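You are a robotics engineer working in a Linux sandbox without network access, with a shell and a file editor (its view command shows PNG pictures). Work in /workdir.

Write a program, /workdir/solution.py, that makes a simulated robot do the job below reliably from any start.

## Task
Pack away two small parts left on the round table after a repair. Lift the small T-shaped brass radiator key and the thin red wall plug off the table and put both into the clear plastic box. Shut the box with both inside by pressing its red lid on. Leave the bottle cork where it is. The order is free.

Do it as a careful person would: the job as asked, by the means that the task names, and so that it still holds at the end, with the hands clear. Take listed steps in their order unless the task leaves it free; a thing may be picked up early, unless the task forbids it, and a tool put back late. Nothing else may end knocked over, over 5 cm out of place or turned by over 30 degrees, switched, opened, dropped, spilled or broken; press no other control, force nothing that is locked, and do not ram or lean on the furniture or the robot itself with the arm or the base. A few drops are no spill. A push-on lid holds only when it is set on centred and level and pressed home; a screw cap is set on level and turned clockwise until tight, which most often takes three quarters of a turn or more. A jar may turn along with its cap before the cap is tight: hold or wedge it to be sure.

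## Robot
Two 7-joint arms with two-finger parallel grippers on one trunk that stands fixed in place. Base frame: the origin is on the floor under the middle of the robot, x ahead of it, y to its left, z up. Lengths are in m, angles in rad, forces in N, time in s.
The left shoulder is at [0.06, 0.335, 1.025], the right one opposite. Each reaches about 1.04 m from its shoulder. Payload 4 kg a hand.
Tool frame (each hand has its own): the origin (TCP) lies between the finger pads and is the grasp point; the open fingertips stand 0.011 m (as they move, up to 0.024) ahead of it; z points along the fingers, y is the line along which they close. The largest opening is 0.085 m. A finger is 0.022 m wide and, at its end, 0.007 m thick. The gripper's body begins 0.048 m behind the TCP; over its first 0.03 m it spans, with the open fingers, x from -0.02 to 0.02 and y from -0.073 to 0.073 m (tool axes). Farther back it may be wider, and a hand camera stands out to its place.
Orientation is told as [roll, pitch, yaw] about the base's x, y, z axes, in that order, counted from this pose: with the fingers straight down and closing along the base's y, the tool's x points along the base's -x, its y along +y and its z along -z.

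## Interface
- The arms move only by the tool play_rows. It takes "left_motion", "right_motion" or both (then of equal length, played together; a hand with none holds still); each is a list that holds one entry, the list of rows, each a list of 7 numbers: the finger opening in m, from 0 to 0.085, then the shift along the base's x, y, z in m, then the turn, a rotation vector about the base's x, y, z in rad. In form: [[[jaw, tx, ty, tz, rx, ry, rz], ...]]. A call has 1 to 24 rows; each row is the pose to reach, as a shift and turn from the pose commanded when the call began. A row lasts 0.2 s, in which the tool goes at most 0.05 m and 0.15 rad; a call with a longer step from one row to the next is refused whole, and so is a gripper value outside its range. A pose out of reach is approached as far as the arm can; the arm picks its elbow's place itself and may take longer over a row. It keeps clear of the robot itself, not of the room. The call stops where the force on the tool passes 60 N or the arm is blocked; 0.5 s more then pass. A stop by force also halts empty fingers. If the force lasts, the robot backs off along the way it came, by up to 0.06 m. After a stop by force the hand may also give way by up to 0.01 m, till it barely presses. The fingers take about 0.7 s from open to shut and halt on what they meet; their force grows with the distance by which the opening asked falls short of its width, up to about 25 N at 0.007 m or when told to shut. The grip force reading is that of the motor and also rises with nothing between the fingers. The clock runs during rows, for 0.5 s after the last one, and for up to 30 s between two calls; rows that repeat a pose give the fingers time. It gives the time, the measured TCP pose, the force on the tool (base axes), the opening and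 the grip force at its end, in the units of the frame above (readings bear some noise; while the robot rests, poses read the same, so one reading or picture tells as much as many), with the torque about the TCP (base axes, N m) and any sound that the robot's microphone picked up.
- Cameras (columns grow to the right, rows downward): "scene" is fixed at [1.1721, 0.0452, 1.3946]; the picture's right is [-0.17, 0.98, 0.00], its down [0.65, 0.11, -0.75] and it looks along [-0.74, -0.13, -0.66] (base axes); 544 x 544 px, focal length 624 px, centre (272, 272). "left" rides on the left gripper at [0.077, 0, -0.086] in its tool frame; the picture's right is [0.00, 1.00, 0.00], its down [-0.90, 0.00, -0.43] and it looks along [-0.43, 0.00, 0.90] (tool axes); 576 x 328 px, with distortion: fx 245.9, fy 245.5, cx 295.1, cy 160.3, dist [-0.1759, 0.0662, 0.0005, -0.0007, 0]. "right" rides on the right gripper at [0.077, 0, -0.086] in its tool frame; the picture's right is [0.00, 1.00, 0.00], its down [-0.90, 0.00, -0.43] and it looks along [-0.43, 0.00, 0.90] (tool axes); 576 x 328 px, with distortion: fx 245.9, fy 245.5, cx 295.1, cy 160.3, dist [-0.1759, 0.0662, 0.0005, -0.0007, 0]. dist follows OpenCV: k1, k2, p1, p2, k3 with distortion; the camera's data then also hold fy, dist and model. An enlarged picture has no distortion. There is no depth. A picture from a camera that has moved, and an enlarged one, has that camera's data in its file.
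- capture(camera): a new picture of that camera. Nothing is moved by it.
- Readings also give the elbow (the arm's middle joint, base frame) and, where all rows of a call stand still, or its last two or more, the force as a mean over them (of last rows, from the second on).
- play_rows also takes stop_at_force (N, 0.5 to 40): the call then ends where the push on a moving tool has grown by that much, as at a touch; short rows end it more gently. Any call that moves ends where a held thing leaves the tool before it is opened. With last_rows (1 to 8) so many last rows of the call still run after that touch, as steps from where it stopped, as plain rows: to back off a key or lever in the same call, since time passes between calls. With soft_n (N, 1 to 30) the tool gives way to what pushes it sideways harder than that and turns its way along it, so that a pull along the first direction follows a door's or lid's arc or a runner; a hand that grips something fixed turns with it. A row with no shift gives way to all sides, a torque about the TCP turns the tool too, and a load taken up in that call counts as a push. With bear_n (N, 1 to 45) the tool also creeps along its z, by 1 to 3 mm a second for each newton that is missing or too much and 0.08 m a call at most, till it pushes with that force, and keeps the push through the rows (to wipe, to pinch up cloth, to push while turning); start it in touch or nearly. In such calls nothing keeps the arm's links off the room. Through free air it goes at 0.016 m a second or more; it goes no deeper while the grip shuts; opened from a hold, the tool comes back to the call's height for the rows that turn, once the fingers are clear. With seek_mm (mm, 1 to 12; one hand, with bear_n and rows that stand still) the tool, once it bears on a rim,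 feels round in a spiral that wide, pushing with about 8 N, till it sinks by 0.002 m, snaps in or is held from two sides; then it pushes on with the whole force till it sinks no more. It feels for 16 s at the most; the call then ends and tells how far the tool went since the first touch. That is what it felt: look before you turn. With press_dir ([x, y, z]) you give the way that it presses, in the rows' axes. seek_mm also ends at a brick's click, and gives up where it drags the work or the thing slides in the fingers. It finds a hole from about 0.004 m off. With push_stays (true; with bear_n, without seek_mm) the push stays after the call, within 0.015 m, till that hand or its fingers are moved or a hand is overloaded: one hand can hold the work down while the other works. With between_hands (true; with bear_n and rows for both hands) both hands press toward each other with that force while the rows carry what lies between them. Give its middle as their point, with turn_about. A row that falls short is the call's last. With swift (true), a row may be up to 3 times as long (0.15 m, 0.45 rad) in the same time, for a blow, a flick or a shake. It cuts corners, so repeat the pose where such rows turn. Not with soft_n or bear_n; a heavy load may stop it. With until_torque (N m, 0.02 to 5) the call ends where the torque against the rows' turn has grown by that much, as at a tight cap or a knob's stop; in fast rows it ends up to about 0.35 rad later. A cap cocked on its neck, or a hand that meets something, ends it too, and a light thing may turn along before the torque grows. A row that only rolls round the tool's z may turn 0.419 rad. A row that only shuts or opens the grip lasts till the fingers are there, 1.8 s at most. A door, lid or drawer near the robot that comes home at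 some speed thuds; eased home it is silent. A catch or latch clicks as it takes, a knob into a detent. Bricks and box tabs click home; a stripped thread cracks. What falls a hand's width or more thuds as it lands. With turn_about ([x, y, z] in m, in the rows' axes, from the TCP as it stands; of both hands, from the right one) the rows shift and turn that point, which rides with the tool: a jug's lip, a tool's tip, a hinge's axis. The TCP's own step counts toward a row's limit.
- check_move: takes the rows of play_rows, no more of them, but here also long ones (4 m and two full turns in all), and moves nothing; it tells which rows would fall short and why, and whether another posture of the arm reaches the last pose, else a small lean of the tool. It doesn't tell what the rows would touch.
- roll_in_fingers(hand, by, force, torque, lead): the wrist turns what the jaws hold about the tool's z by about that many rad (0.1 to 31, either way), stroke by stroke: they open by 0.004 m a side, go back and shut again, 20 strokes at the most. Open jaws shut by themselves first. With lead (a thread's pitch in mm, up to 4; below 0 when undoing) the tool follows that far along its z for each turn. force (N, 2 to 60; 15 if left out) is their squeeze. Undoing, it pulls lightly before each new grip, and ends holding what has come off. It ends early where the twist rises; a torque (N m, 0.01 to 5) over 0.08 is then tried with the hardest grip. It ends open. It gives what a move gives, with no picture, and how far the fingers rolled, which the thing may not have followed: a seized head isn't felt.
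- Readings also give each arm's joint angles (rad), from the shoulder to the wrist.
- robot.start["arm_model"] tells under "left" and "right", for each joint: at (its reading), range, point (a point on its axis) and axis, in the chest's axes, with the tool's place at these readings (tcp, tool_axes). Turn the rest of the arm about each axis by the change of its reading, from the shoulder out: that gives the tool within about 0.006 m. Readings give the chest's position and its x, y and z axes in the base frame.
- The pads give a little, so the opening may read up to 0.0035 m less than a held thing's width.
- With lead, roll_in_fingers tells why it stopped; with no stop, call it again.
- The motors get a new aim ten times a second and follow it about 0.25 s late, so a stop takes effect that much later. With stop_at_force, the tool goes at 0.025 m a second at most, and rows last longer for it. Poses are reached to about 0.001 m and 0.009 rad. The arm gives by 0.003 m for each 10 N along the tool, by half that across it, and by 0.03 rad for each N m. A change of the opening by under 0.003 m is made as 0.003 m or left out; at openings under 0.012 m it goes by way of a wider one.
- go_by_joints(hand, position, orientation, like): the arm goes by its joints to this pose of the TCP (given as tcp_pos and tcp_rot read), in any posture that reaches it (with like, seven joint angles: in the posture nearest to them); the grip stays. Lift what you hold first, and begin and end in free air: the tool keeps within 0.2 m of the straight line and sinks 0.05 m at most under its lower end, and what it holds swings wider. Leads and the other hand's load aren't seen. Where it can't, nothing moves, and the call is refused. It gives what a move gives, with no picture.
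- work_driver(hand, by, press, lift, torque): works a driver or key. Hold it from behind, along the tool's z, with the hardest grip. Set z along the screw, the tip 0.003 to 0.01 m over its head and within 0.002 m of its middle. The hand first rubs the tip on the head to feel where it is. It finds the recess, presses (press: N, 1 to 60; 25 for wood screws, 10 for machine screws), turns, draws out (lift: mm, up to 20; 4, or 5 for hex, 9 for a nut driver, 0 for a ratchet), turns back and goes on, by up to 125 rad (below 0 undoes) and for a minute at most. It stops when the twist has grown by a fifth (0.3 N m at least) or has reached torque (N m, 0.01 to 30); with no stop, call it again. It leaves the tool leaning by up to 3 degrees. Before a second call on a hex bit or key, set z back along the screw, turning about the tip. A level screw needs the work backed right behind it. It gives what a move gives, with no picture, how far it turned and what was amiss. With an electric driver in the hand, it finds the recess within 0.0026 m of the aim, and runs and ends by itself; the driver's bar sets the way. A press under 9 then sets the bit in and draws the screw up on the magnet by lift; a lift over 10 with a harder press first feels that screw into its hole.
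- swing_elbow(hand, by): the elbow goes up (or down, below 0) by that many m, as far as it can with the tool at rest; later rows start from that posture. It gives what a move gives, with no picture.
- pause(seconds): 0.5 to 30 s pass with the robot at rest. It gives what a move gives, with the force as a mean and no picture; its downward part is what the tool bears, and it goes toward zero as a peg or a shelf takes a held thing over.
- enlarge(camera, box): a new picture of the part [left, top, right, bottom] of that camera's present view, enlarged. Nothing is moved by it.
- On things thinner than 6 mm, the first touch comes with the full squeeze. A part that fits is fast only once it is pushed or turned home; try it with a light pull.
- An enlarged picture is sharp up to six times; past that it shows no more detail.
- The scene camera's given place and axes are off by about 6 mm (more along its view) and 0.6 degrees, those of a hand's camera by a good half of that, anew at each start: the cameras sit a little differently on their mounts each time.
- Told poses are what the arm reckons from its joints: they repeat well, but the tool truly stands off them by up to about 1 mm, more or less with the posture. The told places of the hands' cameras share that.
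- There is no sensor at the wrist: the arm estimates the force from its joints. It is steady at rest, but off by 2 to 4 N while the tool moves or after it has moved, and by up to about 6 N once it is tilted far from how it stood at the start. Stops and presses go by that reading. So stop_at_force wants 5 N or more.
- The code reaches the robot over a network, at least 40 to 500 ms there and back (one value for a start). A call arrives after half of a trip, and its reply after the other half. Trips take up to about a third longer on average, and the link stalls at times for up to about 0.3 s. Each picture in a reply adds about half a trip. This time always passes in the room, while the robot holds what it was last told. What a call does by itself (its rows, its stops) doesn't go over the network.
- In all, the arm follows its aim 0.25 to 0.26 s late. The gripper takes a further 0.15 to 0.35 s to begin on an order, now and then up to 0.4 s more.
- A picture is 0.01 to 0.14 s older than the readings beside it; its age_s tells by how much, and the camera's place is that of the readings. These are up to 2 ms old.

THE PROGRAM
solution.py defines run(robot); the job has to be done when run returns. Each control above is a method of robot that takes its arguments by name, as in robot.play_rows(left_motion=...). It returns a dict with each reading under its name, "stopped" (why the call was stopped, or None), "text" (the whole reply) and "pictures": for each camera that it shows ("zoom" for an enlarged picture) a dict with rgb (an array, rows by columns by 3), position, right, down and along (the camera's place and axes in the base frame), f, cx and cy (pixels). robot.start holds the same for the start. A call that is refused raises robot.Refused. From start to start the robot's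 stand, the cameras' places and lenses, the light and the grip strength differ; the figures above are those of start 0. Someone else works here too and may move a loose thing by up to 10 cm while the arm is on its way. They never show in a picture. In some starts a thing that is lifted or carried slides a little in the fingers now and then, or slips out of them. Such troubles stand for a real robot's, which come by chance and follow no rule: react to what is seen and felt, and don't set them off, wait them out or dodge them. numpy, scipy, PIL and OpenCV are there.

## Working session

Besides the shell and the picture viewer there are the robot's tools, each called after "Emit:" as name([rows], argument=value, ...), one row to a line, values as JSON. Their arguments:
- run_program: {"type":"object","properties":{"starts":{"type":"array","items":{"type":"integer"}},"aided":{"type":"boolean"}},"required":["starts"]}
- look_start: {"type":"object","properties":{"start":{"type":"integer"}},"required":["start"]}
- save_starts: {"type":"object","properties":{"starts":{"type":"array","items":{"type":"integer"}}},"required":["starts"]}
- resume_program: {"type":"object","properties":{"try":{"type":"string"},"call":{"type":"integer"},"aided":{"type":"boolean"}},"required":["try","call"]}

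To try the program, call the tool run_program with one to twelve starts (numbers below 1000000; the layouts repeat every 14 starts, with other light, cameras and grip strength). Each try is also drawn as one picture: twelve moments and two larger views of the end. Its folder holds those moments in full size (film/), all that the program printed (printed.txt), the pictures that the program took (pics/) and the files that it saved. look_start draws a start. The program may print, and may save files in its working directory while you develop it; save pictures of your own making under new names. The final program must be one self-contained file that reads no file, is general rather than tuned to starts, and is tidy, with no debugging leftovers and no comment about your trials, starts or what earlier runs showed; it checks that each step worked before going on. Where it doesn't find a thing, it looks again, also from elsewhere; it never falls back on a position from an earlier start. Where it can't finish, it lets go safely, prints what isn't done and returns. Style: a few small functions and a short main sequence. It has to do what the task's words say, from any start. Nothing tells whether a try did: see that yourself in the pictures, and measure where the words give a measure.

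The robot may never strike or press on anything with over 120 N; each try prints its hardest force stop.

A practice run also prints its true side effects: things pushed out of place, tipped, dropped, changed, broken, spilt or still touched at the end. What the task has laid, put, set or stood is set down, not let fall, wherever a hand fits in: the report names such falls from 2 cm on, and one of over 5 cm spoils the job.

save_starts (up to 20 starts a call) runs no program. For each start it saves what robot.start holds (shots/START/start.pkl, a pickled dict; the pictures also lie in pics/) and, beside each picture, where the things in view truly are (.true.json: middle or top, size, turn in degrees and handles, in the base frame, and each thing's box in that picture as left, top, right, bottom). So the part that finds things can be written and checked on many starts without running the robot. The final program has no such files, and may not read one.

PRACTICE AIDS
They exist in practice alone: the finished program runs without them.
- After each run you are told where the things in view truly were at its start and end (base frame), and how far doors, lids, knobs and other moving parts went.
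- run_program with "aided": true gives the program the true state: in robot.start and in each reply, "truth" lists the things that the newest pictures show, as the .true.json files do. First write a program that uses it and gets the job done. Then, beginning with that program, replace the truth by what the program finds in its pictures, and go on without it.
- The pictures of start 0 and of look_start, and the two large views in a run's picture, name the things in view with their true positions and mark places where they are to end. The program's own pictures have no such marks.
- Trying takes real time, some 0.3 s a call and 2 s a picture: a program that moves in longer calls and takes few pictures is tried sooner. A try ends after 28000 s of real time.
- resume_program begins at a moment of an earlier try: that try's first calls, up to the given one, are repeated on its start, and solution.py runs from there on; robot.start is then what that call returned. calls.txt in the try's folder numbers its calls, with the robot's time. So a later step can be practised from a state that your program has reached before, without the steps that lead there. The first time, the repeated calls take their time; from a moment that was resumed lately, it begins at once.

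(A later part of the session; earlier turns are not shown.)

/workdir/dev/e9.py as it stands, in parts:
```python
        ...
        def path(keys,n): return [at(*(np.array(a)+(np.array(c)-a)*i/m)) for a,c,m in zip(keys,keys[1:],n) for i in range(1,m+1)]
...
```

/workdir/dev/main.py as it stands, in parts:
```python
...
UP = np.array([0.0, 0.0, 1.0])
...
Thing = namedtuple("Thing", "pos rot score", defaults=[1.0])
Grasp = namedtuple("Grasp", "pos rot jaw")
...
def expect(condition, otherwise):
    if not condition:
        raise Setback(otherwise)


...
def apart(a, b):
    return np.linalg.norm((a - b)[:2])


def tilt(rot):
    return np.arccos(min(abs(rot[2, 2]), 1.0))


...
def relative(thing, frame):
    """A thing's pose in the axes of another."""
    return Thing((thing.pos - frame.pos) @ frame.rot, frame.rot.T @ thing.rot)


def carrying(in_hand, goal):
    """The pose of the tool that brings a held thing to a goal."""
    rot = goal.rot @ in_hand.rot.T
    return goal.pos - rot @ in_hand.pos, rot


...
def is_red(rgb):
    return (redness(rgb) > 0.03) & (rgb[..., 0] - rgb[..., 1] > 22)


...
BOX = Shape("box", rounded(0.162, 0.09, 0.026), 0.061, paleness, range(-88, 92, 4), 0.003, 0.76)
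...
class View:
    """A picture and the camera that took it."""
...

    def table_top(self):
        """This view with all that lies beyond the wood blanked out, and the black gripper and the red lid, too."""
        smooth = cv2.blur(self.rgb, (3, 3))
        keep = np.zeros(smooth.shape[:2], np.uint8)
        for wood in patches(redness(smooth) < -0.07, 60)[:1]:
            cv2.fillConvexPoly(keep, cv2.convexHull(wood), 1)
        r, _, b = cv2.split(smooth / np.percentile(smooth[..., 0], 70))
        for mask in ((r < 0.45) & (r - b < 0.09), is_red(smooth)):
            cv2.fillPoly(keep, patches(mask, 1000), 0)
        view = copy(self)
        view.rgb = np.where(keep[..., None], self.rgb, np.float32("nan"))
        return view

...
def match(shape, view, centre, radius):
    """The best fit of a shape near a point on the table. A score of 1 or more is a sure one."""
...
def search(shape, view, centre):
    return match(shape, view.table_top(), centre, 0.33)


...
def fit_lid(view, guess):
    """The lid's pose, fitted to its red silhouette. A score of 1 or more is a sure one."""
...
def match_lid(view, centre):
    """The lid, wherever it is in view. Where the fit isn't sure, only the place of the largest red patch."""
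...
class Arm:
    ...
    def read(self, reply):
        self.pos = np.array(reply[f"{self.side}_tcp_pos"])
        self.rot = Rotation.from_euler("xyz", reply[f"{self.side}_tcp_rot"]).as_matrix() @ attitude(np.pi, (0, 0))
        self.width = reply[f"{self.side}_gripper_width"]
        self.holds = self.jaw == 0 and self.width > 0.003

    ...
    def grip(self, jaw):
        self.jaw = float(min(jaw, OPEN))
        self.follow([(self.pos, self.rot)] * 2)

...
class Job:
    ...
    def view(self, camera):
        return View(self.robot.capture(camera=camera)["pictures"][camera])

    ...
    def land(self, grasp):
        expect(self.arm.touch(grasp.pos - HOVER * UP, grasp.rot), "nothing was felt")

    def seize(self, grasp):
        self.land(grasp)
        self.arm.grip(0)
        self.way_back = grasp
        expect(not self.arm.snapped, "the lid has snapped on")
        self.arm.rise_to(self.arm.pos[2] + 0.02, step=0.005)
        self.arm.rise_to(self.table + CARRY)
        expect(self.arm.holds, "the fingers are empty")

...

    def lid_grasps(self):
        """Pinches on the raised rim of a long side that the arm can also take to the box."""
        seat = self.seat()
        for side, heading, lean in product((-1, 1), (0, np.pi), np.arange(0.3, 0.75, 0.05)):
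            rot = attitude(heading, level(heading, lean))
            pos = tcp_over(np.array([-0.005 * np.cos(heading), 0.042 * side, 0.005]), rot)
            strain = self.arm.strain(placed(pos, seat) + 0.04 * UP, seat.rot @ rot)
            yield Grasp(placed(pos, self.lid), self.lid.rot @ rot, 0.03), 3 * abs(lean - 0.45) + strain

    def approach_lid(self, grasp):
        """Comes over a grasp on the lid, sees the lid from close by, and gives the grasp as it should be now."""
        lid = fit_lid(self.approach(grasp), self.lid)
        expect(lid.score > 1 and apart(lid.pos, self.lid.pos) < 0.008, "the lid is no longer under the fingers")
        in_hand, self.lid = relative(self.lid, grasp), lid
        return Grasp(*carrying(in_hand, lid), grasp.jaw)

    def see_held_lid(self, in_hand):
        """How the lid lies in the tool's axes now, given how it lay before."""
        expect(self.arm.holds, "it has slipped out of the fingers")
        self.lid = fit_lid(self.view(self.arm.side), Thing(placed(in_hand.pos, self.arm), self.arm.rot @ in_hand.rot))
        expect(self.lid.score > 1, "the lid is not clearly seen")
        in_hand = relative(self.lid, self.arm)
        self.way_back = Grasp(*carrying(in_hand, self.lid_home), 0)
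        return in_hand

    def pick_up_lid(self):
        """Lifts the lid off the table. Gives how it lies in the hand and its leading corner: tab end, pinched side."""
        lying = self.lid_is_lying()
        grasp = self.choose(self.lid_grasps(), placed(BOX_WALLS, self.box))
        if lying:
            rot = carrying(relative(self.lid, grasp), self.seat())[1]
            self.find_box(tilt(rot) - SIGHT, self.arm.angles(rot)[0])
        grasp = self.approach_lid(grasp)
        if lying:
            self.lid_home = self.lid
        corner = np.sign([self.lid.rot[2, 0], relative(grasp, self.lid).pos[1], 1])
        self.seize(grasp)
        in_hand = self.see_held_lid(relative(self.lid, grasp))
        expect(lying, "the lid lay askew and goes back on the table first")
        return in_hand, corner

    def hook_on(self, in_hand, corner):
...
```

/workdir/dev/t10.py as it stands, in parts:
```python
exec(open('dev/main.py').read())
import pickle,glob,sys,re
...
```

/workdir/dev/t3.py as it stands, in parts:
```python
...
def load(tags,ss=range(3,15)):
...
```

```bash
cd /workdir; ls runs | tail -14; cat dev/proxy.py; cat dev/inj_lid.py; cat dev/wrap.py; cat dev/lg.sh; cat dev/mont.py
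```

```text
016_start30
016_start31
017_start0
017_start1
017_start10
017_start11
017_start2
017_start3
017_start4
017_start5
017_start6
017_start7
017_start8
017_start9

import pickle
def log(*a):
    with open('log.txt','a') as f: print(*a,file=f)
class Proxy:
    def __init__(s, robot):
        s._r = robot; s.start = robot.start; s.Refused = robot.Refused; s.n = 0; s.truth = {}; s.tag = ''
        s._see(robot.start); s.last=dict(robot.start)
        pickle.dump(robot.start, open('start.pkl', 'wb'))
    def _see(s, o):
        for t in o.get('truth', []):
            if t['name'] in ('lid', 'food box', 'wall plug', 'radiator key', 'cork'):
                old = s.truth.get(t['name'])
                s.truth[t['name']] = t
    def __getattr__(s, name):
        f = getattr(s._r, name)
        def call(**kw):
            o = f(**kw); s.n += 1; s._see(o)
            short = ' '.join(f"{n.split()[-1]}{t['centre']}y{t['yaw']:.0f}t{t['tilt']}".replace(' ', '') for n, t in sorted(s.truth.items()) if s.last.get('T'+n) != (t['centre'], t['yaw'], t['tilt']))
            for n, t in s.truth.items(): s.last['T'+n] = (t['centre'], t['yaw'], t['tilt'])
            if name in ('capture', 'enlarge'):
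                pickle.dump(dict(pic=list(o['pictures'].values())[0], truth=dict(s.truth), seen=[t['name'] for t in o.get('truth', [])], now={k: v for k, v in s.last.items() if k != 'pictures'}, cam=kw['camera'], tag=s.tag), open(f'p{s.n:03d}_{kw["camera"]}_{s.tag}.pkl', 'wb'))
                log(f'#{s.n} {name} {kw["camera"]} {s.tag} {short}')
            else:
                s.last.update(o)
                extra = [l[:150] for l in o['text'].split('\n') if not l.startswith(('left_', 'right_', 'time_s', 'chest')) and 'allow a turn' not in l]
                for h in ('left', 'right'):
                    if h + '_motion' in kw or kw.get('hand') == h:
                        log(f"#{s.n} {o['time_s']} {h[0]} {o[h+'_tcp_pos']} {o[h+'_tcp_rot']} F{o[h+'_ft_force']} w{o[h+'_gripper_width']}".replace(', ', ','), short, [e.replace('the force on the tool changed by as much as was asked; the commanded pose now lies on the row\'s line, as far along as the tool got'[:100], 'TOUCH')[:130] for e in extra] or '')
            return o
        return call

def inject(P):
    rng=np.random.default_rng(int(P.start['left_tcp_pos'][0]*1e4)*7+int(P.start['right_tcp_pos'][0]*1e4)+SEED)
    Job.pack=lambda self,shape,end: True
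    hover=Job.hover; left=[1]
    def h(self,grasp):
        a=self.arm
        if a.holds and left[0]:
            left[0]-=1; f=rng.uniform(0.4,0.95)
            goal=np.r_[grasp.pos[:2],max(self.table+CARRY,grasp.pos[2]+0.033)]
            a.move(a.pos+f*(goal-a.pos),a.rot,step=0.03)
            a.grip(0.0145 if rng.random()<0.5 else 0.03); a.grip(0.03); a.rise_to(a.pos[2]+0.04); a.grip(0)
            T=P.truth; print(f'slip at {f:.2f}: lid',T['lid']['centre'],T['lid']['yaw'],T['lid']['tilt'],'box',T['food box']['centre'],T['food box']['tilt'])
            raise Setback('injected')
        return hover(self,grasp)
    Job.hover=h
SEED=0

_run = run
def run(robot):
    P = Proxy(robot); np.set_printoptions(suppress=True)
    def d(t): return f"{np.round(t.pos*1e3,1)} {np.round(np.degrees(Rotation.from_matrix(t.rot).as_euler('xyz')),1)} s{t.score:.2f}"
    for name in ('survey','find','check_box_stayed','pack','seize','withdraw','see_held_lid','hook_on','put_lid_on','press','approach_lid'):
        def deco(f, name=name):
            def g(self, *a, **k):
                old = P.tag; P.tag = name + (a[0].split()[-1] if name=='find' else '')
                if name not in ('find','see_held_lid','approach_lid','check_box_stayed'): log('>>', name)
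                try:
                    r = f(self, *a, **k)
                except Exception as e:
                    log('!!', name, repr(e)); raise
                finally:
                    P.tag = old
                if name == 'find': log('   found', a[0], d(r))
                if name in ('approach_lid','see_held_lid'): log('   '+name, d(self.lid), 'dz %.1f' % ((self.lid.pos[2]-self.lid_home.pos[2])*1e3))
                return r
            return g
        setattr(Job, name, deco(getattr(Job, name)))
    if 'inject' in globals(): inject(P)
    _run(P)
#!/bin/bash
# lg.sh rundir from to
cut -c1-330 /workdir/runs/$1/log.txt | awk -v a=$2 -v b=$3 '/^#/{n=substr($1,2)+0} n>=a && n<=b' | grep -v -e '>> withdraw' -e '>> approach' -e '^#[0-9]* capture [a-z]* [a-z_]* $' | sed -e 's/stopped in row/row/; s/ (\(left\|right\) hand): TOUCH.*/T/' -e "$4" | cut -c1-240
import sys,pickle,numpy as np
from PIL import Image
def load(f):
    if f.endswith('.pkl'):
        o=pickle.load(open(f,'rb')); p=o['pictures'] if 'pictures' in o else {'x':o['pic']}
        return Image.fromarray(list(p.values())[0]['rgb'])
    return Image.open(f).convert('RGB')
out=sys.argv[1]; cols=int(sys.argv[2]); sc=float(sys.argv[3]); ims=[load(f) for f in sys.argv[4:]]
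ims=[i.resize((int(i.width*sc),int(i.height*sc)),Image.LANCZOS) for i in ims]
w=max(i.width for i in ims); h=max(i.height for i in ims)
M=Image.new('RGB',(w*cols,h*((len(ims)+cols-1)//cols)))
for n,i in enumerate(ims): M.paste(i,(w*(n%cols),h*(n//cols)))
M.save(out); print(M.size,[i.size for i in ims])
```

```bash
cd /workdir; ls runs/017_start0* | head -80; head -c 5000 runs/017_start0/log.txt
```

```text
calls.txt
film
film.png
log.txt
p005_scene_survey.pkl
p006_scene_findlid.pkl
p008_right_findlid.pkl
p009_scene_findbox.pkl
p011_right_findbox.pkl
p012_scene_survey.pkl
p014_right_findlid.pkl
p016_right_findbox.pkl
p017_scene_put_lid_on.pkl
p020_right_approach_lid.pkl
p025_right_see_held_lid.pkl
p026_scene_check_box_stayed.pkl
p033_right_findlid.pkl
p035_right_findlid.pkl
p038_right_approach_lid.pkl
p041_right_findlid.pkl
p044_right_approach_lid.pkl
p047_right_findlid.pkl
p050_right_approach_lid.pkl
p053_right_findlid.pkl
p056_right_approach_lid.pkl
p059_right_findlid.pkl
p062_right_approach_lid.pkl
p065_right_findlid.pkl
p068_right_approach_lid.pkl
p071_right_findlid.pkl
p074_right_approach_lid.pkl
p077_right_findlid.pkl
p080_right_approach_lid.pkl
p083_right_findlid.pkl
p086_right_approach_lid.pkl
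pics
printed.txt
solution.py
start.pkl
>> survey
#1 5.4 l [0.454,0.2933,1.043] [-0.258,0.293,2.393] F[0.5,-1.9,-0.1] w0.0852 box[0.75,-0.002,0.78]y0t0 key[0.64,0.168,0.754]y0t0 plug[0.55,-0.052,0.753]y0t0 
#2 7.4 l [0.4609,0.3361,1.0247] [0.0,0.497,-3.14] F[0.1,-1.7,0.6] w0.0852 cork[0.8,0.198,0.764]y0t0 
#3 12.8 r [0.4545,-0.2936,1.0359] [0.258,0.295,-2.393] F[1.5,1.3,1.5] w0.0852 lid[0.769,-0.22,0.763]y0t3 
#4 14.8 r [0.4592,-0.3355,1.025] [0.0,0.496,3.136] F[2.6,0.2,1.7] w0.0852  
#5 capture scene survey 
#6 capture scene findlid 
#7 17.6 r [0.6557,-0.2342,1.0442] [0.007,0.639,-2.969] F[1.7,1.7,1.5] w0.0852  
#8 capture right findlid 
   found lid [ 775.6 -223.7  759.4] [-0.7 -4.6 -0.2] s3.05
#9 capture scene findbox 
#10 20.9 r [0.7068,-0.0181,0.9424] [0.002,0.29,-2.684] F[0.8,0.2,1.6] w0.0852  
#11 capture right findbox 
   found box [755.4  -3.1 745.1] [ 0.  0. -0.] s1.30
#12 capture scene survey 
#13 23.9 r [0.6653,-0.241,0.9118] [-0.005,0.644,-2.986] F[2.7,2.2,2.9] w0.0852  
#14 capture right findlid 
   found lid [ 775.8 -222.8  759.3] [-0.6 -3.8 -0. ] s2.92
>> put_lid_on
#15 26.0 r [0.6769,-0.0029,0.9299] [0.004,0.447,3.138] F[1.6,0.2,1.9] w0.0852  
#16 capture right findbox 
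   found box [754.8  -4.4 746.8] [ 0.  0. -0.] s1.31
#17 capture scene put_lid_on 
#18 30.5 r [0.7644,-0.2631,0.8621] [0.005,0.515,-3.135] F[1.4,1.5,1.3] w0.0296  
#19 34.0 r [0.7647,-0.2658,0.8098] [0.016,0.515,-3.138] F[0.8,1.3,2.5] w0.0296  
#20 capture right approach_lid 
   approach_lid [ 775.3 -222.4  758.3] [ 1.  -2.8  0.2] s1.77 dz -1.1
>> seize
#21 36.2 r [0.7651,-0.2653,0.7938] [-0.005,0.512,3.142] F[1.1,1.6,5.1] w0.0296 lid[0.77,-0.22,0.764]y0t3 ['stopped in row 7 (right hand): TOUCH, as far along as t']
#22 37.6 r [0.7651,-0.2645,0.7944] [-0.009,0.513,3.14] F[0.9,2.6,6.1] w0.012 lid[0.77,-0.222,0.764]y0t3 
#23 39.2 r [0.7652,-0.2649,0.8131] [-0.006,0.512,3.142] F[1.7,1.7,1.2] w0.012 lid[0.77,-0.222,0.782]y0t3 
#24 41.2 r [0.7645,-0.2649,0.8608] [-0.004,0.512,3.142] F[1.4,0.4,0.3] w0.012 lid[0.77,-0.222,0.83]y0t3 
#25 capture right see_held_lid 
   see_held_lid [ 774.8 -223.3  824.8] [-1.4 -3.7 -0.4] s1.55 dz 66.5
#26 capture scene check_box_stayed lid[0.77,-0.222,0.829]y0t3
#27 44.4 r [0.7499,-0.0812,0.8739] [-0.006,0.512,3.142] F[-0.8,1.0,1.3] w0.012 lid[0.755,-0.038,0.843]y0t3 
#28 46.7 r [0.7495,-0.0803,0.8738] [-0.006,0.512,3.142] F[-0.4,1.0,1.3] w0.0148 lid[0.758,-0.057,0.794]y1t54 
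#29 48.1 r [0.7495,-0.0803,0.8738] [-0.006,0.512,3.142] F[-0.3,0.9,1.4] w0.03  
#30 49.3 r [0.7495,-0.0811,0.9138] [-0.006,0.512,3.142] F[1.3,1.1,0.6] w0.03  
#31 50.9 r [0.7496,-0.0803,0.9137] [-0.006,0.512,3.142] F[1.3,1.2,0.8] w0.0  
!! put_lid_on Setback('injected')
>> withdraw
#32 52.8 r [0.6654,-0.2405,0.9138] [-0.002,0.639,-2.984] F[1.2,2.3,1.5] w0.0852  
#33 capture right findlid 
#34 54.8 r [0.6937,-0.0695,0.9135] [0.007,0.641,-2.749] F[1.5,0.9,1.7] w0.0852  
#35 capture right findlid 
   found lid [765.3 -57.4 788.3] [53.  -0.8  0.5] s1.72
>> put_lid_on
#36 58.1 r [0.7564,-0.1057,0.8623] [-0.982,0.278,2.786] F[2.0,0.4,0.9] w0.0304  
#37 61.5 r [0.7571,-0.1047,0.7934] [-0.983,0.277,2.777] F[1.5,1.9,2.8] w0.0304  
#38 capture right approach_lid 
!! approach_lid Setback('the lid is no longer under the fingers')
!! put_lid_on Setback('the lid is no longer under the fingers')
>> withdraw
#39 63.3 r [0.7566,-0.1049,0.8769] [-0.981,0.277,2.777] F[2.9,0.5,2.4] w0.0304  
#40 66.1 r [0.6619,-0.0984,0.9148] [-0.005,0.644,-2.766] F[0.6,2.7,1.5] w0.0852  
#41 capture right findlid 
   found lid [765.6 -57.2 788.7] [53.3 -0.5  0.5] s1.78
>> put_lid_on
#42 70.0 r [0.7567,-0.1036,0.8607] [-0.977,0.276,2.782] F[1.8,0.1,1.5] w0.03  
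#43 74.1 r [0.7567,-0.1056,0.7939] [-0.986,0.272,2.78] F[3.0,0.5,1.0] w0.03  
#44 capture right approach_lid 
!! approach_lid Setback('the lid is no longer under the fingers')
!! put_lid_on Setback('the lid is no longer under the fingers')
>> withdraw
#45 75.9 r [0.7568,-0.1057,0.8775] [-0.984,0.272,2.78] F[2.1,-0.5,1.1] w0.03  
#46 79.5 r [0.6616,-0.0982,0.9126] [-0.007,0.639,-2.775] F[1.5,1.5,2.5] w0.0852  
#47 capture right findlid 
   found lid [765.9 -57.2 789.1] [53.5 -0.5  0.6] s1.84
>> put_lid_on
#48 82.6 r [0.7575,-0.1054,0.863] [-0.986,0.269,2.787] F[2.6,0.8,2.5] w0.03  
#49 86.8 r [0.7566,-0.104,0.7937] [-0.984,0.271,2.779] F[2.2,0.6,2.2] w0.03  
#50 capture right approach_lid 
!! approach_lid Setback('the lid is no longer under the fingers')
!! put_lid_on Setback('the lid is no longer under the fingers')
>> withdraw
#51 88.6 r [0.7565,-0.104,0.877] [-0.982,0.27,2.778] F[1.7,1.9,1.3] w0.03  
#52 91.5 r [0.662,-0.0985,0.9139] [-0.002,0.64,-2.761] F[1.4,1.7,1.2] w0.0852  
#53 capture right findlid 
   found lid [765.5 -57.3 788.9] [53.7 -0.5  0.7] s1.75
>> put_lid_on
#54 95.5 r [0.7564,-0.1036,0.8614] [-0.991,0.267,2.777] F[1.8,-0.7,0.5] w0.03  
#55 98.8 r [0.7568,-0.1055,0.793] [-0.992,0.269,2.786] F[1.6,1.3,2.5] w0.03  
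#56 capture right approach_lid 
!! approach_lid Setback('the lid is no longer under the fingers')
!! put_lid_on Setback
```

```bash
cd /workdir; for s in 0 1 5 11 7 2 4; do echo == $s; grep -n "slip at" runs/017_start$s/printed.txt; ls runs/017_start$s/*.pkl | awk -F/ '{print $3}' | awk -F_ '{n=substr($1,2)+0; if(n>=32 && n<=42) printf "%s ", $0}'; echo; done
```

```text
== 0
1:slip at 0.85: lid [0.758, -0.057, 0.794] 1.0 54 box [0.75, -0.002, 0.78] 0
p033_right_findlid.pkl p035_right_findlid.pkl p038_right_approach_lid.pkl p041_right_findlid.pkl 
== 1
1:slip at 0.83: lid [0.711, -0.004, 0.795] 0.0 57 box [0.7, 0.049, 0.78] 0
p035_right_findlid.pkl p037_right_findlid.pkl p040_right_approach_lid.pkl 
== 5
1:slip at 0.72: lid [0.754, 0.022, 0.789] 3.0 43 box [0.75, 0.098, 0.78] 0
p033_right_findlid.pkl p035_right_findlid.pkl p038_right_approach_lid.pkl p041_right_findlid.pkl 
== 11
1:slip at 0.81: lid [0.76, 0.042, 0.794] 2.0 54 box [0.75, 0.098, 0.78] 0
p033_right_findlid.pkl p035_right_findlid.pkl p038_right_approach_lid.pkl p041_right_findlid.pkl 
== 7
1:slip at 0.72: lid [0.707, -0.028, 0.789] 4.0 42 box [0.7, 0.048, 0.78] 0
p033_right_findlid.pkl p035_right_findlid.pkl p038_right_approach_lid.pkl p041_right_findlid.pkl 
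== 2
1:slip at 0.61: lid [0.754, 0.008, 0.763] 3.0 3 box [0.75, 0.099, 0.78] 0
p033_right_findlid.pkl p035_right_findlid.pkl p037_right_findbox.pkl p038_scene_findbox.pkl p040_right_findbox.pkl p042_right_findbox.pkl 
== 4
1:slip at 0.66: lid [0.704, -0.043, 0.763] 2.0 3 box [0.7, 0.048, 0.78] 0
p033_right_findlid.pkl p035_right_findlid.pkl p037_right_findbox.pkl p038_scene_findbox.pkl p040_right_findbox.pkl p042_right_findbox.pkl 
```

```bash
cd /workdir; python3 dev/mont.py /tmp/m1.png 2 1.3 runs/017_start0/p035_right_findlid.pkl runs/017_start0/p038_right_approach_lid.pkl runs/017_start5/p035_right_findlid.pkl runs/017_start5/p038_right_approach_lid.pkl runs/017_start2/p035_right_findlid.pkl runs/017_start2/p037_right_findbox.pkl
```

```text
(1496, 1278) [(748, 426), (748, 426), (748, 426), (748, 426), (748, 426), (748, 426)]
```

View /tmp/m1.png

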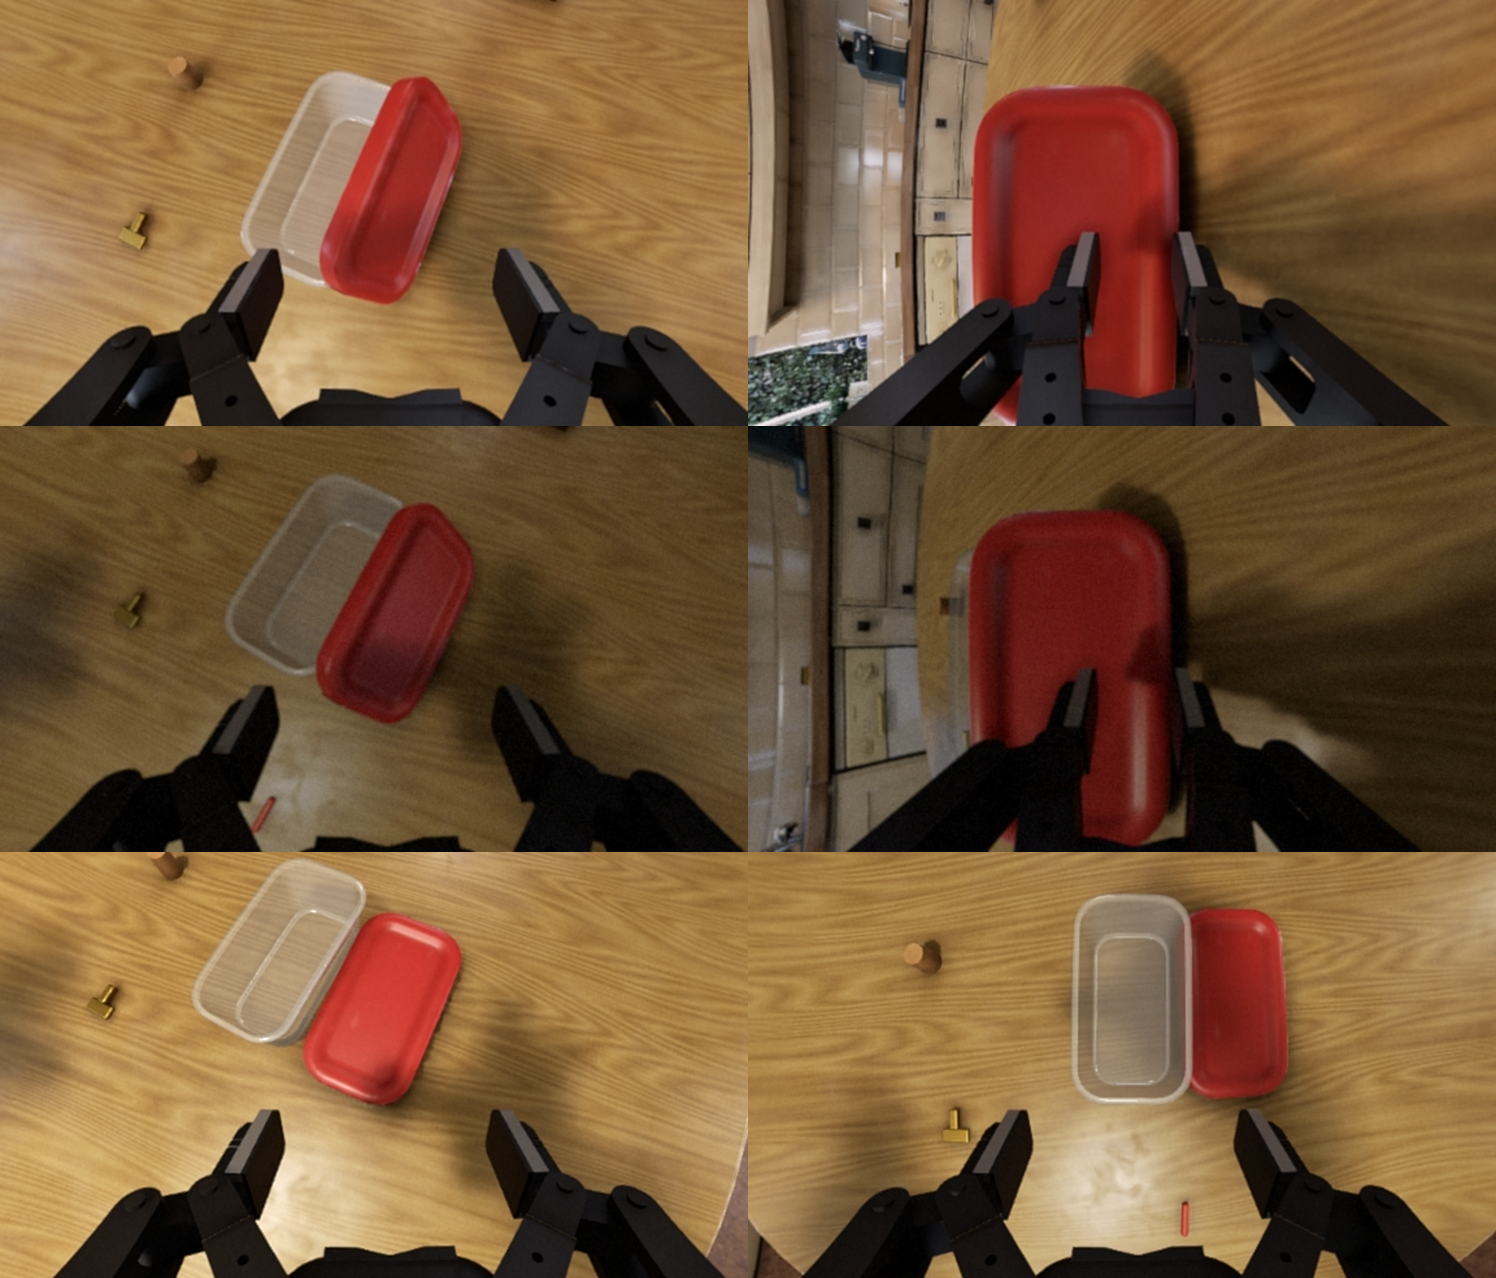

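```bash
cd /workdir; cat > dev/t11.py <<'EOF'
import sys,glob,pickle,numpy as np
sys.path.insert(0,'dev')
from main import *
np.set_printoptions(suppress=True,precision=1)
def d(t): return f"{np.round(t.pos*1e3,1)} {np.round(np.degrees(Rotation.from_matrix(t.rot).as_euler('xyz')),1)} s{t.score:.2f}"
for s in (0,1,5,11,7):
    fs=sorted(glob.glob(f'runs/017_start{s}/p0[3-5]*_right_*.pkl'))
    lid=None; n=0
    for f in fs:
        o=pickle.load(open(f,'rb')); v=View(o['pic']); T=o['truth']['lid']
        if 'findlid' in f:
            lid=match_lid(v,np.r_[T['centre'][:2],0.75]); 
        elif 'approach' in f and lid is not None:
            c=fit_lid(v,lid); print(s,f[-30:],'true',T['centre'],T['tilt'],'\n   top',d(lid),'\n   close',d(c)); n+=1
            if n==2: break
EOF
python3 dev/t11.py
```

```text
0 t0/p038_right_approach_lid.pkl true [0.758, -0.057, 0.794] 54 
   top [765.3 -57.4 788.3] [53.  -0.8  0.5] s1.72 
   close [763.  -52.4 788.4] [54.  -1.4 -0.9] s0.68
0 t0/p044_right_approach_lid.pkl true [0.758, -0.057, 0.794] 54 
   top [765.6 -57.2 788.7] [53.3 -0.5  0.5] s1.78 
   close [763.1 -53.3 789.6] [54.  -0.5 -0.1] s0.74
1 t1/p040_right_approach_lid.pkl true [0.711, -0.004, 0.795] 57 
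   top [710.7  -5.4 792.7] [57.1 -0.1  0.5] s2.18 
   close [708.8  -3.4 794.5] [57.1 -0.  -0.3] s0.80
1 t1/p046_right_approach_lid.pkl true [0.711, -0.004, 0.795] 57 
   top [710.8  -5.4 792.6] [57.2 -0.2  0.5] s2.20 
   close [708.9  -3.3 794.7] [57.1  0.2 -0.1] s0.77
5 t5/p038_right_approach_lid.pkl true [0.754, 0.022, 0.789] 43 
   top [756.4  21.2 783.8] [42.4  0.   2.3] s2.12 
   close [754.5  24.  786.4] [42.3  0.5  2. ] s0.70
5 t5/p044_right_approach_lid.pkl true [0.754, 0.022, 0.789] 43 
   top [756.4  21.5 784. ] [42.2  0.1  2.6] s2.18 
   close [753.8  23.5 787.7] [39.8  0.1  1. ] s0.76
11 11/p038_right_approach_lid.pkl true [0.76, 0.042, 0.794] 54 
   top [762.   44.2 793.4] [53.5  0.1  1.9] s2.52 
   close [759.1  41.8 794.9] [52.2 -0.4 -0.8] s0.81
11 11/p044_right_approach_lid.pkl true [0.76, 0.042, 0.794] 54 
   top [761.9  43.9 793.1] [53.5  0.2  1.9] s2.59 
   close [759.2  42.  795.4] [51.4 -0.2 -0.6] s0.84
7 t7/p038_right_approach_lid.pkl true [0.707, -0.028, 0.789] 42 
   top [705.2 -31.4 786.6] [42.2 -0.4  4.4] s2.51 
   close [702.8 -29.4 787. ] [42.6 -0.3  3.9] s0.99
7 t7/p044_right_approach_lid.pkl true [0.707, -0.028, 0.789] 42 
   top [705.3 -31.2 786.5] [42.2 -0.4  4.4] s2.54 
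   close [702.5 -28.9 787.1] [42.5 -0.3  3.8] s0.99
```

```bash
cd /workdir; cat > dev/t12.py <<'EOF'
import sys,glob,pickle,numpy as np
sys.path.insert(0,'dev')
from main import *
from multiprocessing import Pool
def one(f):
    o=pickle.load(open(f,'rb')); v=View(o['pic']); T=o['truth'].get('food box')
    if T is None: return None
    c=np.r_[T['centre'][:2],0.75]
    out=[]
    for w in (v.table_top(), v):
        t=max((match(BOX,w,c+r*UP,0.33) for r in (-0.014,0,0.014)),key=lambda t:t.score)
        out+= [t.score, apart(t.pos,c)*1e3]
    return f,out
fs=sorted(glob.glob('runs/017_start*/p*_findbox.pkl'))
fs=[f for f in fs if int(f.split('/p')[-1][:3])<45]
with Pool(8) as p:
    for r in p.map(one,fs):
        if r: print(r[0][5:],'blank %.2f %.0f | raw %.2f %.0f'%tuple(r[1]))
EOF
nproc; python3 dev/t12.py
```

```text
2
017_start0/p009_scene_findbox.pkl blank 1.29 6 | raw 1.29 6
017_start0/p011_right_findbox.pkl blank 1.30 7 | raw 1.30 7
017_start0/p016_right_findbox.pkl blank 1.31 7 | raw 1.31 7
017_start1/p011_scene_findbox.pkl blank 1.28 12 | raw 1.28 12
017_start1/p013_right_findbox.pkl blank 1.19 0 | raw 1.19 0
017_start1/p018_right_findbox.pkl blank 1.30 4 | raw 1.30 4
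017_start10/p009_scene_findbox.pkl blank 1.28 15 | raw 1.28 15
017_start10/p011_right_findbox.pkl blank 1.24 6 | raw 1.24 6
017_start10/p016_right_findbox.pkl blank 1.29 0 | raw 1.29 0
017_start10/p037_right_findbox.pkl blank 1.12 4 | raw 1.30 0
017_start11/p009_scene_findbox.pkl blank 1.29 7 | raw 1.29 7
017_start11/p011_right_findbox.pkl blank 1.17 0 | raw 1.17 0
017_start11/p016_right_findbox.pkl blank 1.30 0 | raw 1.30 0
017_start2/p009_scene_findbox.pkl blank 1.07 12 | raw 1.07 12
017_start2/p011_right_findbox.pkl blank 1.23 3 | raw 1.23 3
017_start2/p016_right_findbox.pkl blank 1.30 0 | raw 1.30 0
017_start2/p037_right_findbox.pkl blank 0.84 0 | raw 1.30 0
017_start2/p038_scene_findbox.pkl blank 0.72 12 | raw 1.14 12
017_start2/p040_right_findbox.pkl blank 0.84 0 | raw 1.30 0
017_start2/p042_right_findbox.pkl blank 0.75 229 | raw 0.98 277
017_start2/p044_right_findbox.pkl blank 0.49 349 | raw 0.73 358
017_start3/p009_scene_findbox.pkl blank 1.30 7 | raw 1.30 7
017_start3/p011_right_findbox.pkl blank 1.30 3 | raw 1.30 3
017_start3/p016_right_findbox.pkl blank 1.31 3 | raw 1.31 3
017_start3/p037_right_findbox.pkl blank 1.31 3 | raw 1.31 3
017_start4/p009_scene_findbox.pkl blank 1.29 3 | raw 1.29 3
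017_start4/p011_right_findbox.pkl blank 1.27 3 | raw 1.27 3
017_start4/p016_right_findbox.pkl blank 1.30 3 | raw 1.30 3
017_start4/p037_right_findbox.pkl blank 0.85 7 | raw 1.30 6
017_start4/p038_scene_findbox.pkl blank 1.29 3 | raw 1.29 3
017_start4/p040_right_findbox.pkl blank 0.85 7 | raw 1.30 6
017_start4/p042_right_findbox.pkl blank 0.87 197 | raw 0.92 8
017_start4/p044_right_findbox.pkl blank 0.69 306 | raw 0.83 335
017_start5/p009_scene_findbox.pkl blank 1.29 8 | raw 1.29 8
017_start5/p011_right_findbox.pkl blank 1.26 3 | raw 1.26 3
017_start5/p016_right_findbox.pkl blank 1.31 3 | raw 1.31 3
017_start6/p009_scene_findbox.pkl blank 1.29 6 | raw 1.29 6
017_start6/p011_right_findbox.pkl blank 1.28 3 | raw 1.28 3
017_start6/p016_right_findbox.pkl blank 1.31 4 | raw 1.31 4
017_start6/p037_right_findbox.pkl blank 1.31 4 | raw 1.31 4
017_start7/p009_scene_findbox.pkl blank 1.30 9 | raw 1.30 9
017_start7/p011_right_findbox.pkl blank 1.26 4 | raw 1.26 4
017_start7/p016_right_findbox.pkl blank 1.31 4 | raw 1.31 4
017_start8/p009_scene_findbox.pkl blank 1.30 13 | raw 1.30 13
017_start8/p011_right_findbox.pkl blank 1.25 0 | raw 1.25 0
017_start8/p016_right_findbox.pkl blank 1.30 0 | raw 1.30 0
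017_start8/p029_right_findbox.pkl blank 1.30 0 | raw 1.30 0
017_start8/p042_right_findbox.pkl blank 1.30 0 | raw 1.30 0
017_start9/p009_scene_findbox.pkl blank 1.29 6 | raw 1.29 6
017_start9/p011_right_findbox.pkl blank 1.30 3 | raw 1.30 3
017_start9/p016_right_findbox.pkl blank 1.31 3 | raw 1.31 3
017_start9/p037_right_findbox.pkl blank 1.29 4 | raw 1.31 3
```

```bash
cd /workdir; python3 - <<'EOF'
import re
s=open('dev/main.py').read()
def rep(a,b):
    global s
    assert s.count(a)==1,a
    s=s.replace(a,b)
rep('''    def table_top(self):
        """This view with all that lies beyond the wood blanked out, and the black gripper and the red lid, too."""''',
'''    def table_top(self, hide_lid):
        """This view with all that lies beyond the wood blanked out, the black gripper too, and maybe the red lid."""''')
rep('''is_red(smooth)):
            cv2.fillPoly''','''is_red(smooth) & hide_lid):
            cv2.fillPoly''')
rep('''    return match(shape, view.table_top(), centre, 0.33)''','''    return match(shape, view.table_top(hide_lid=shape is not BOX), centre, 0.33)''')
rep('''        expect(lid.score > 1 and apart(lid.pos, self.lid.pos) < 0.008, "the lid is no longer under the fingers")
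''','''        least = 1 if tilt(self.lid.rot) < 0.3 else 0.5       # a leaning lid shows only half against the wood
        expect(lid.score > least and apart(lid.pos, self.lid.pos) < 0.01, "the lid is no longer under the fingers")
''')
rep('''        in_hand = relative(self.lid, self.arm)
        self.way_back = Grasp(*carrying(in_hand, self.lid_home), 0)
        return in_hand
''','''        return relative(self.lid, self.arm)
''')
rep('''    def lid_grasps(self):''','''    def depot(self):
        """Where the lid goes back on the table: where it last lay, but well clear of the box."""
        away = (self.lid_home.pos - self.box.pos) * [1, 1, 0]
        return self.lid_home._replace(pos=self.lid_home.pos + away * max(0.2 / np.linalg.norm(away) - 1, 0))

    def lid_grasps(self):''')
rep('''        self.seize(grasp)
        in_hand = self.see_held_lid(relative(self.lid, grasp))
        expect(lying, "the lid lay askew and goes back on the table first")
        return in_hand, corner
''','''        in_hand = relative(self.lid, grasp)
        self.seize(grasp, way_back=Grasp(*carrying(in_hand, self.depot()), 0))
        expect(lying, "the lid lay askew and goes back on the table first")
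        return self.see_held_lid(in_hand), corner
''')
rep('''    def seize(self, grasp):
        self.land(grasp)
        self.arm.grip(0)
        self.way_back = grasp
''','''    def seize(self, grasp, way_back=None):
        self.land(grasp)
        self.arm.grip(0)
        self.way_back = way_back or grasp
''')
open('dev/main.py','w').write(s)
EOF
sed -i 's/for w in (v.table_top(), v):/for w in (v.table_top(True), v.table_top(False)):/' dev/t12.py
sed -i "s#runs/017_start\*/#runs/017_start[24]/#; s/<45/<70/; s/Pool(8)/Pool(2)/" dev/t12.py; python3 dev/t12.py
cat dev/main.py dev/proxy.py dev/inj_lid.py dev/wrap.py > solution.py; python3 -c "import solution"
```

```text
017_start2/p009_scene_findbox.pkl blank 1.07 12 | raw 1.07 12
017_start2/p011_right_findbox.pkl blank 1.23 3 | raw 1.23 3
017_start2/p016_right_findbox.pkl blank 1.30 0 | raw 1.30 0
017_start2/p037_right_findbox.pkl blank 0.84 0 | raw 1.30 0
017_start2/p038_scene_findbox.pkl blank 0.72 12 | raw 1.14 12
017_start2/p040_right_findbox.pkl blank 0.84 0 | raw 1.30 0
017_start2/p042_right_findbox.pkl blank 0.75 229 | raw 0.76 216
017_start2/p044_right_findbox.pkl blank 0.49 349 | raw 0.49 349
017_start2/p046_right_findbox.pkl blank 0.60 294 | raw 0.60 294
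017_start2/p048_right_findbox.pkl blank 0.69 3 | raw 1.08 3
017_start2/p050_right_findbox.pkl blank 0.62 325 | raw 0.65 301
017_start2/p052_right_findbox.pkl blank 0.55 6 | raw 0.76 7
017_start2/p054_right_findbox.pkl blank 0.51 310 | raw 0.51 310
017_start2/p056_right_findbox.pkl blank 0.51 327 | raw 0.51 327
017_start2/p060_right_findbox.pkl blank 0.84 0 | raw 1.30 0
017_start2/p061_scene_findbox.pkl blank 0.72 12 | raw 1.14 12
017_start2/p063_right_findbox.pkl blank 0.84 0 | raw 1.30 0
017_start2/p065_right_findbox.pkl blank 0.74 226 | raw 0.77 210
017_start2/p067_right_findbox.pkl blank 0.49 352 | raw 0.49 352
017_start2/p069_right_findbox.pkl blank 0.59 283 | raw 0.59 283
017_start4/p009_scene_findbox.pkl blank 1.29 3 | raw 1.29 3
017_start4/p011_right_findbox.pkl blank 1.27 3 | raw 1.27 3
017_start4/p016_right_findbox.pkl blank 1.30 3 | raw 1.30 3
017_start4/p037_right_findbox.pkl blank 0.85 7 | raw 1.30 6
017_start4/p038_scene_findbox.pkl blank 1.29 3 | raw 1.29 3
017_start4/p040_right_findbox.pkl blank 0.85 7 | raw 1.30 6
017_start4/p042_right_findbox.pkl blank 0.87 197 | raw 0.92 8
017_start4/p044_right_findbox.pkl blank 0.69 306 | raw 0.69 306
017_start4/p046_right_findbox.pkl blank 0.75 296 | raw 0.75 296
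017_start4/p048_right_findbox.pkl blank 0.64 7 | raw 1.05 6
017_start4/p050_right_findbox.pkl blank 0.70 291 | raw 0.70 291
017_start4/p052_right_findbox.pkl blank 0.57 229 | raw 0.57 229
017_start4/p054_right_findbox.pkl blank 0.50 307 | raw 0.50 307
017_start4/p056_right_findbox.pkl blank 0.58 299 | raw 0.58 299
017_start4/p060_right_findbox.pkl blank 0.89 13 | raw 1.30 3
017_start4/p061_scene_findbox.pkl blank 1.29 3 | raw 1.29 3
017_start4/p063_right_findbox.pkl blank 0.85 7 | raw 1.30 6
017_start4/p065_right_findbox.pkl blank 0.87 197 | raw 0.91 8
017_start4/p067_right_findbox.pkl blank 0.68 308 | raw 0.68 308
017_start4/p069_right_findbox.pkl blank 0.76 296 | raw 0.76 296
```

```bash
cd /workdir; python3 - <<'EOF'
s=open('dev/main.py').read()
def rep(a,b):
    global s
    assert s.count(a)==1,a
    s=s.replace(a,b)
rep('''    def depot(self):
        """Where the lid goes back on the table: where it last lay, but well clear of the box."""
        away = (self.lid_home.pos - self.box.pos) * [1, 1, 0]
        return self.lid_home._replace(pos=self.lid_home.pos + away * max(0.2 / np.linalg.norm(away) - 1, 0))
''','''    def depot(self, in_hand):
        """The pose that sets the held lid back on the table: where it last lay, but well clear of the box."""
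        away = (self.lid_home.pos - self.box.pos) * [1, 1, 0]
        pos = self.lid_home.pos + away * max(0.2 / np.linalg.norm(away) - 1, 0)
        return Grasp(*carrying(in_hand, Thing(pos, self.lid_home.rot)), 0)
''')
rep('''way_back=Grasp(*carrying(in_hand, self.depot()), 0))''','''way_back=self.depot(in_hand))''')
rep('''        return relative(self.lid, self.arm)
''','''        in_hand = relative(self.lid, self.arm)
        self.way_back = self.depot(in_hand)
        return in_hand
''')
open('dev/main.py','w').write(s)
s=open('dev/inj_lid.py').read()
s=s.replace('f=rng.uniform(0.4,0.95)','f=F[int(rng.integers(len(F)))]+rng.uniform(-0.02,0.02)').replace('SEED=0','SEED=0; F=[0.6,0.65,0.72,0.8,0.88,0.93,0.97,1.0]')
open('dev/inj_lid.py','w').write(s)
EOF
cat dev/main.py dev/proxy.py dev/inj_lid.py dev/wrap.py > solution.py; python3 -c "import solution"
```

```text
(no output)
```

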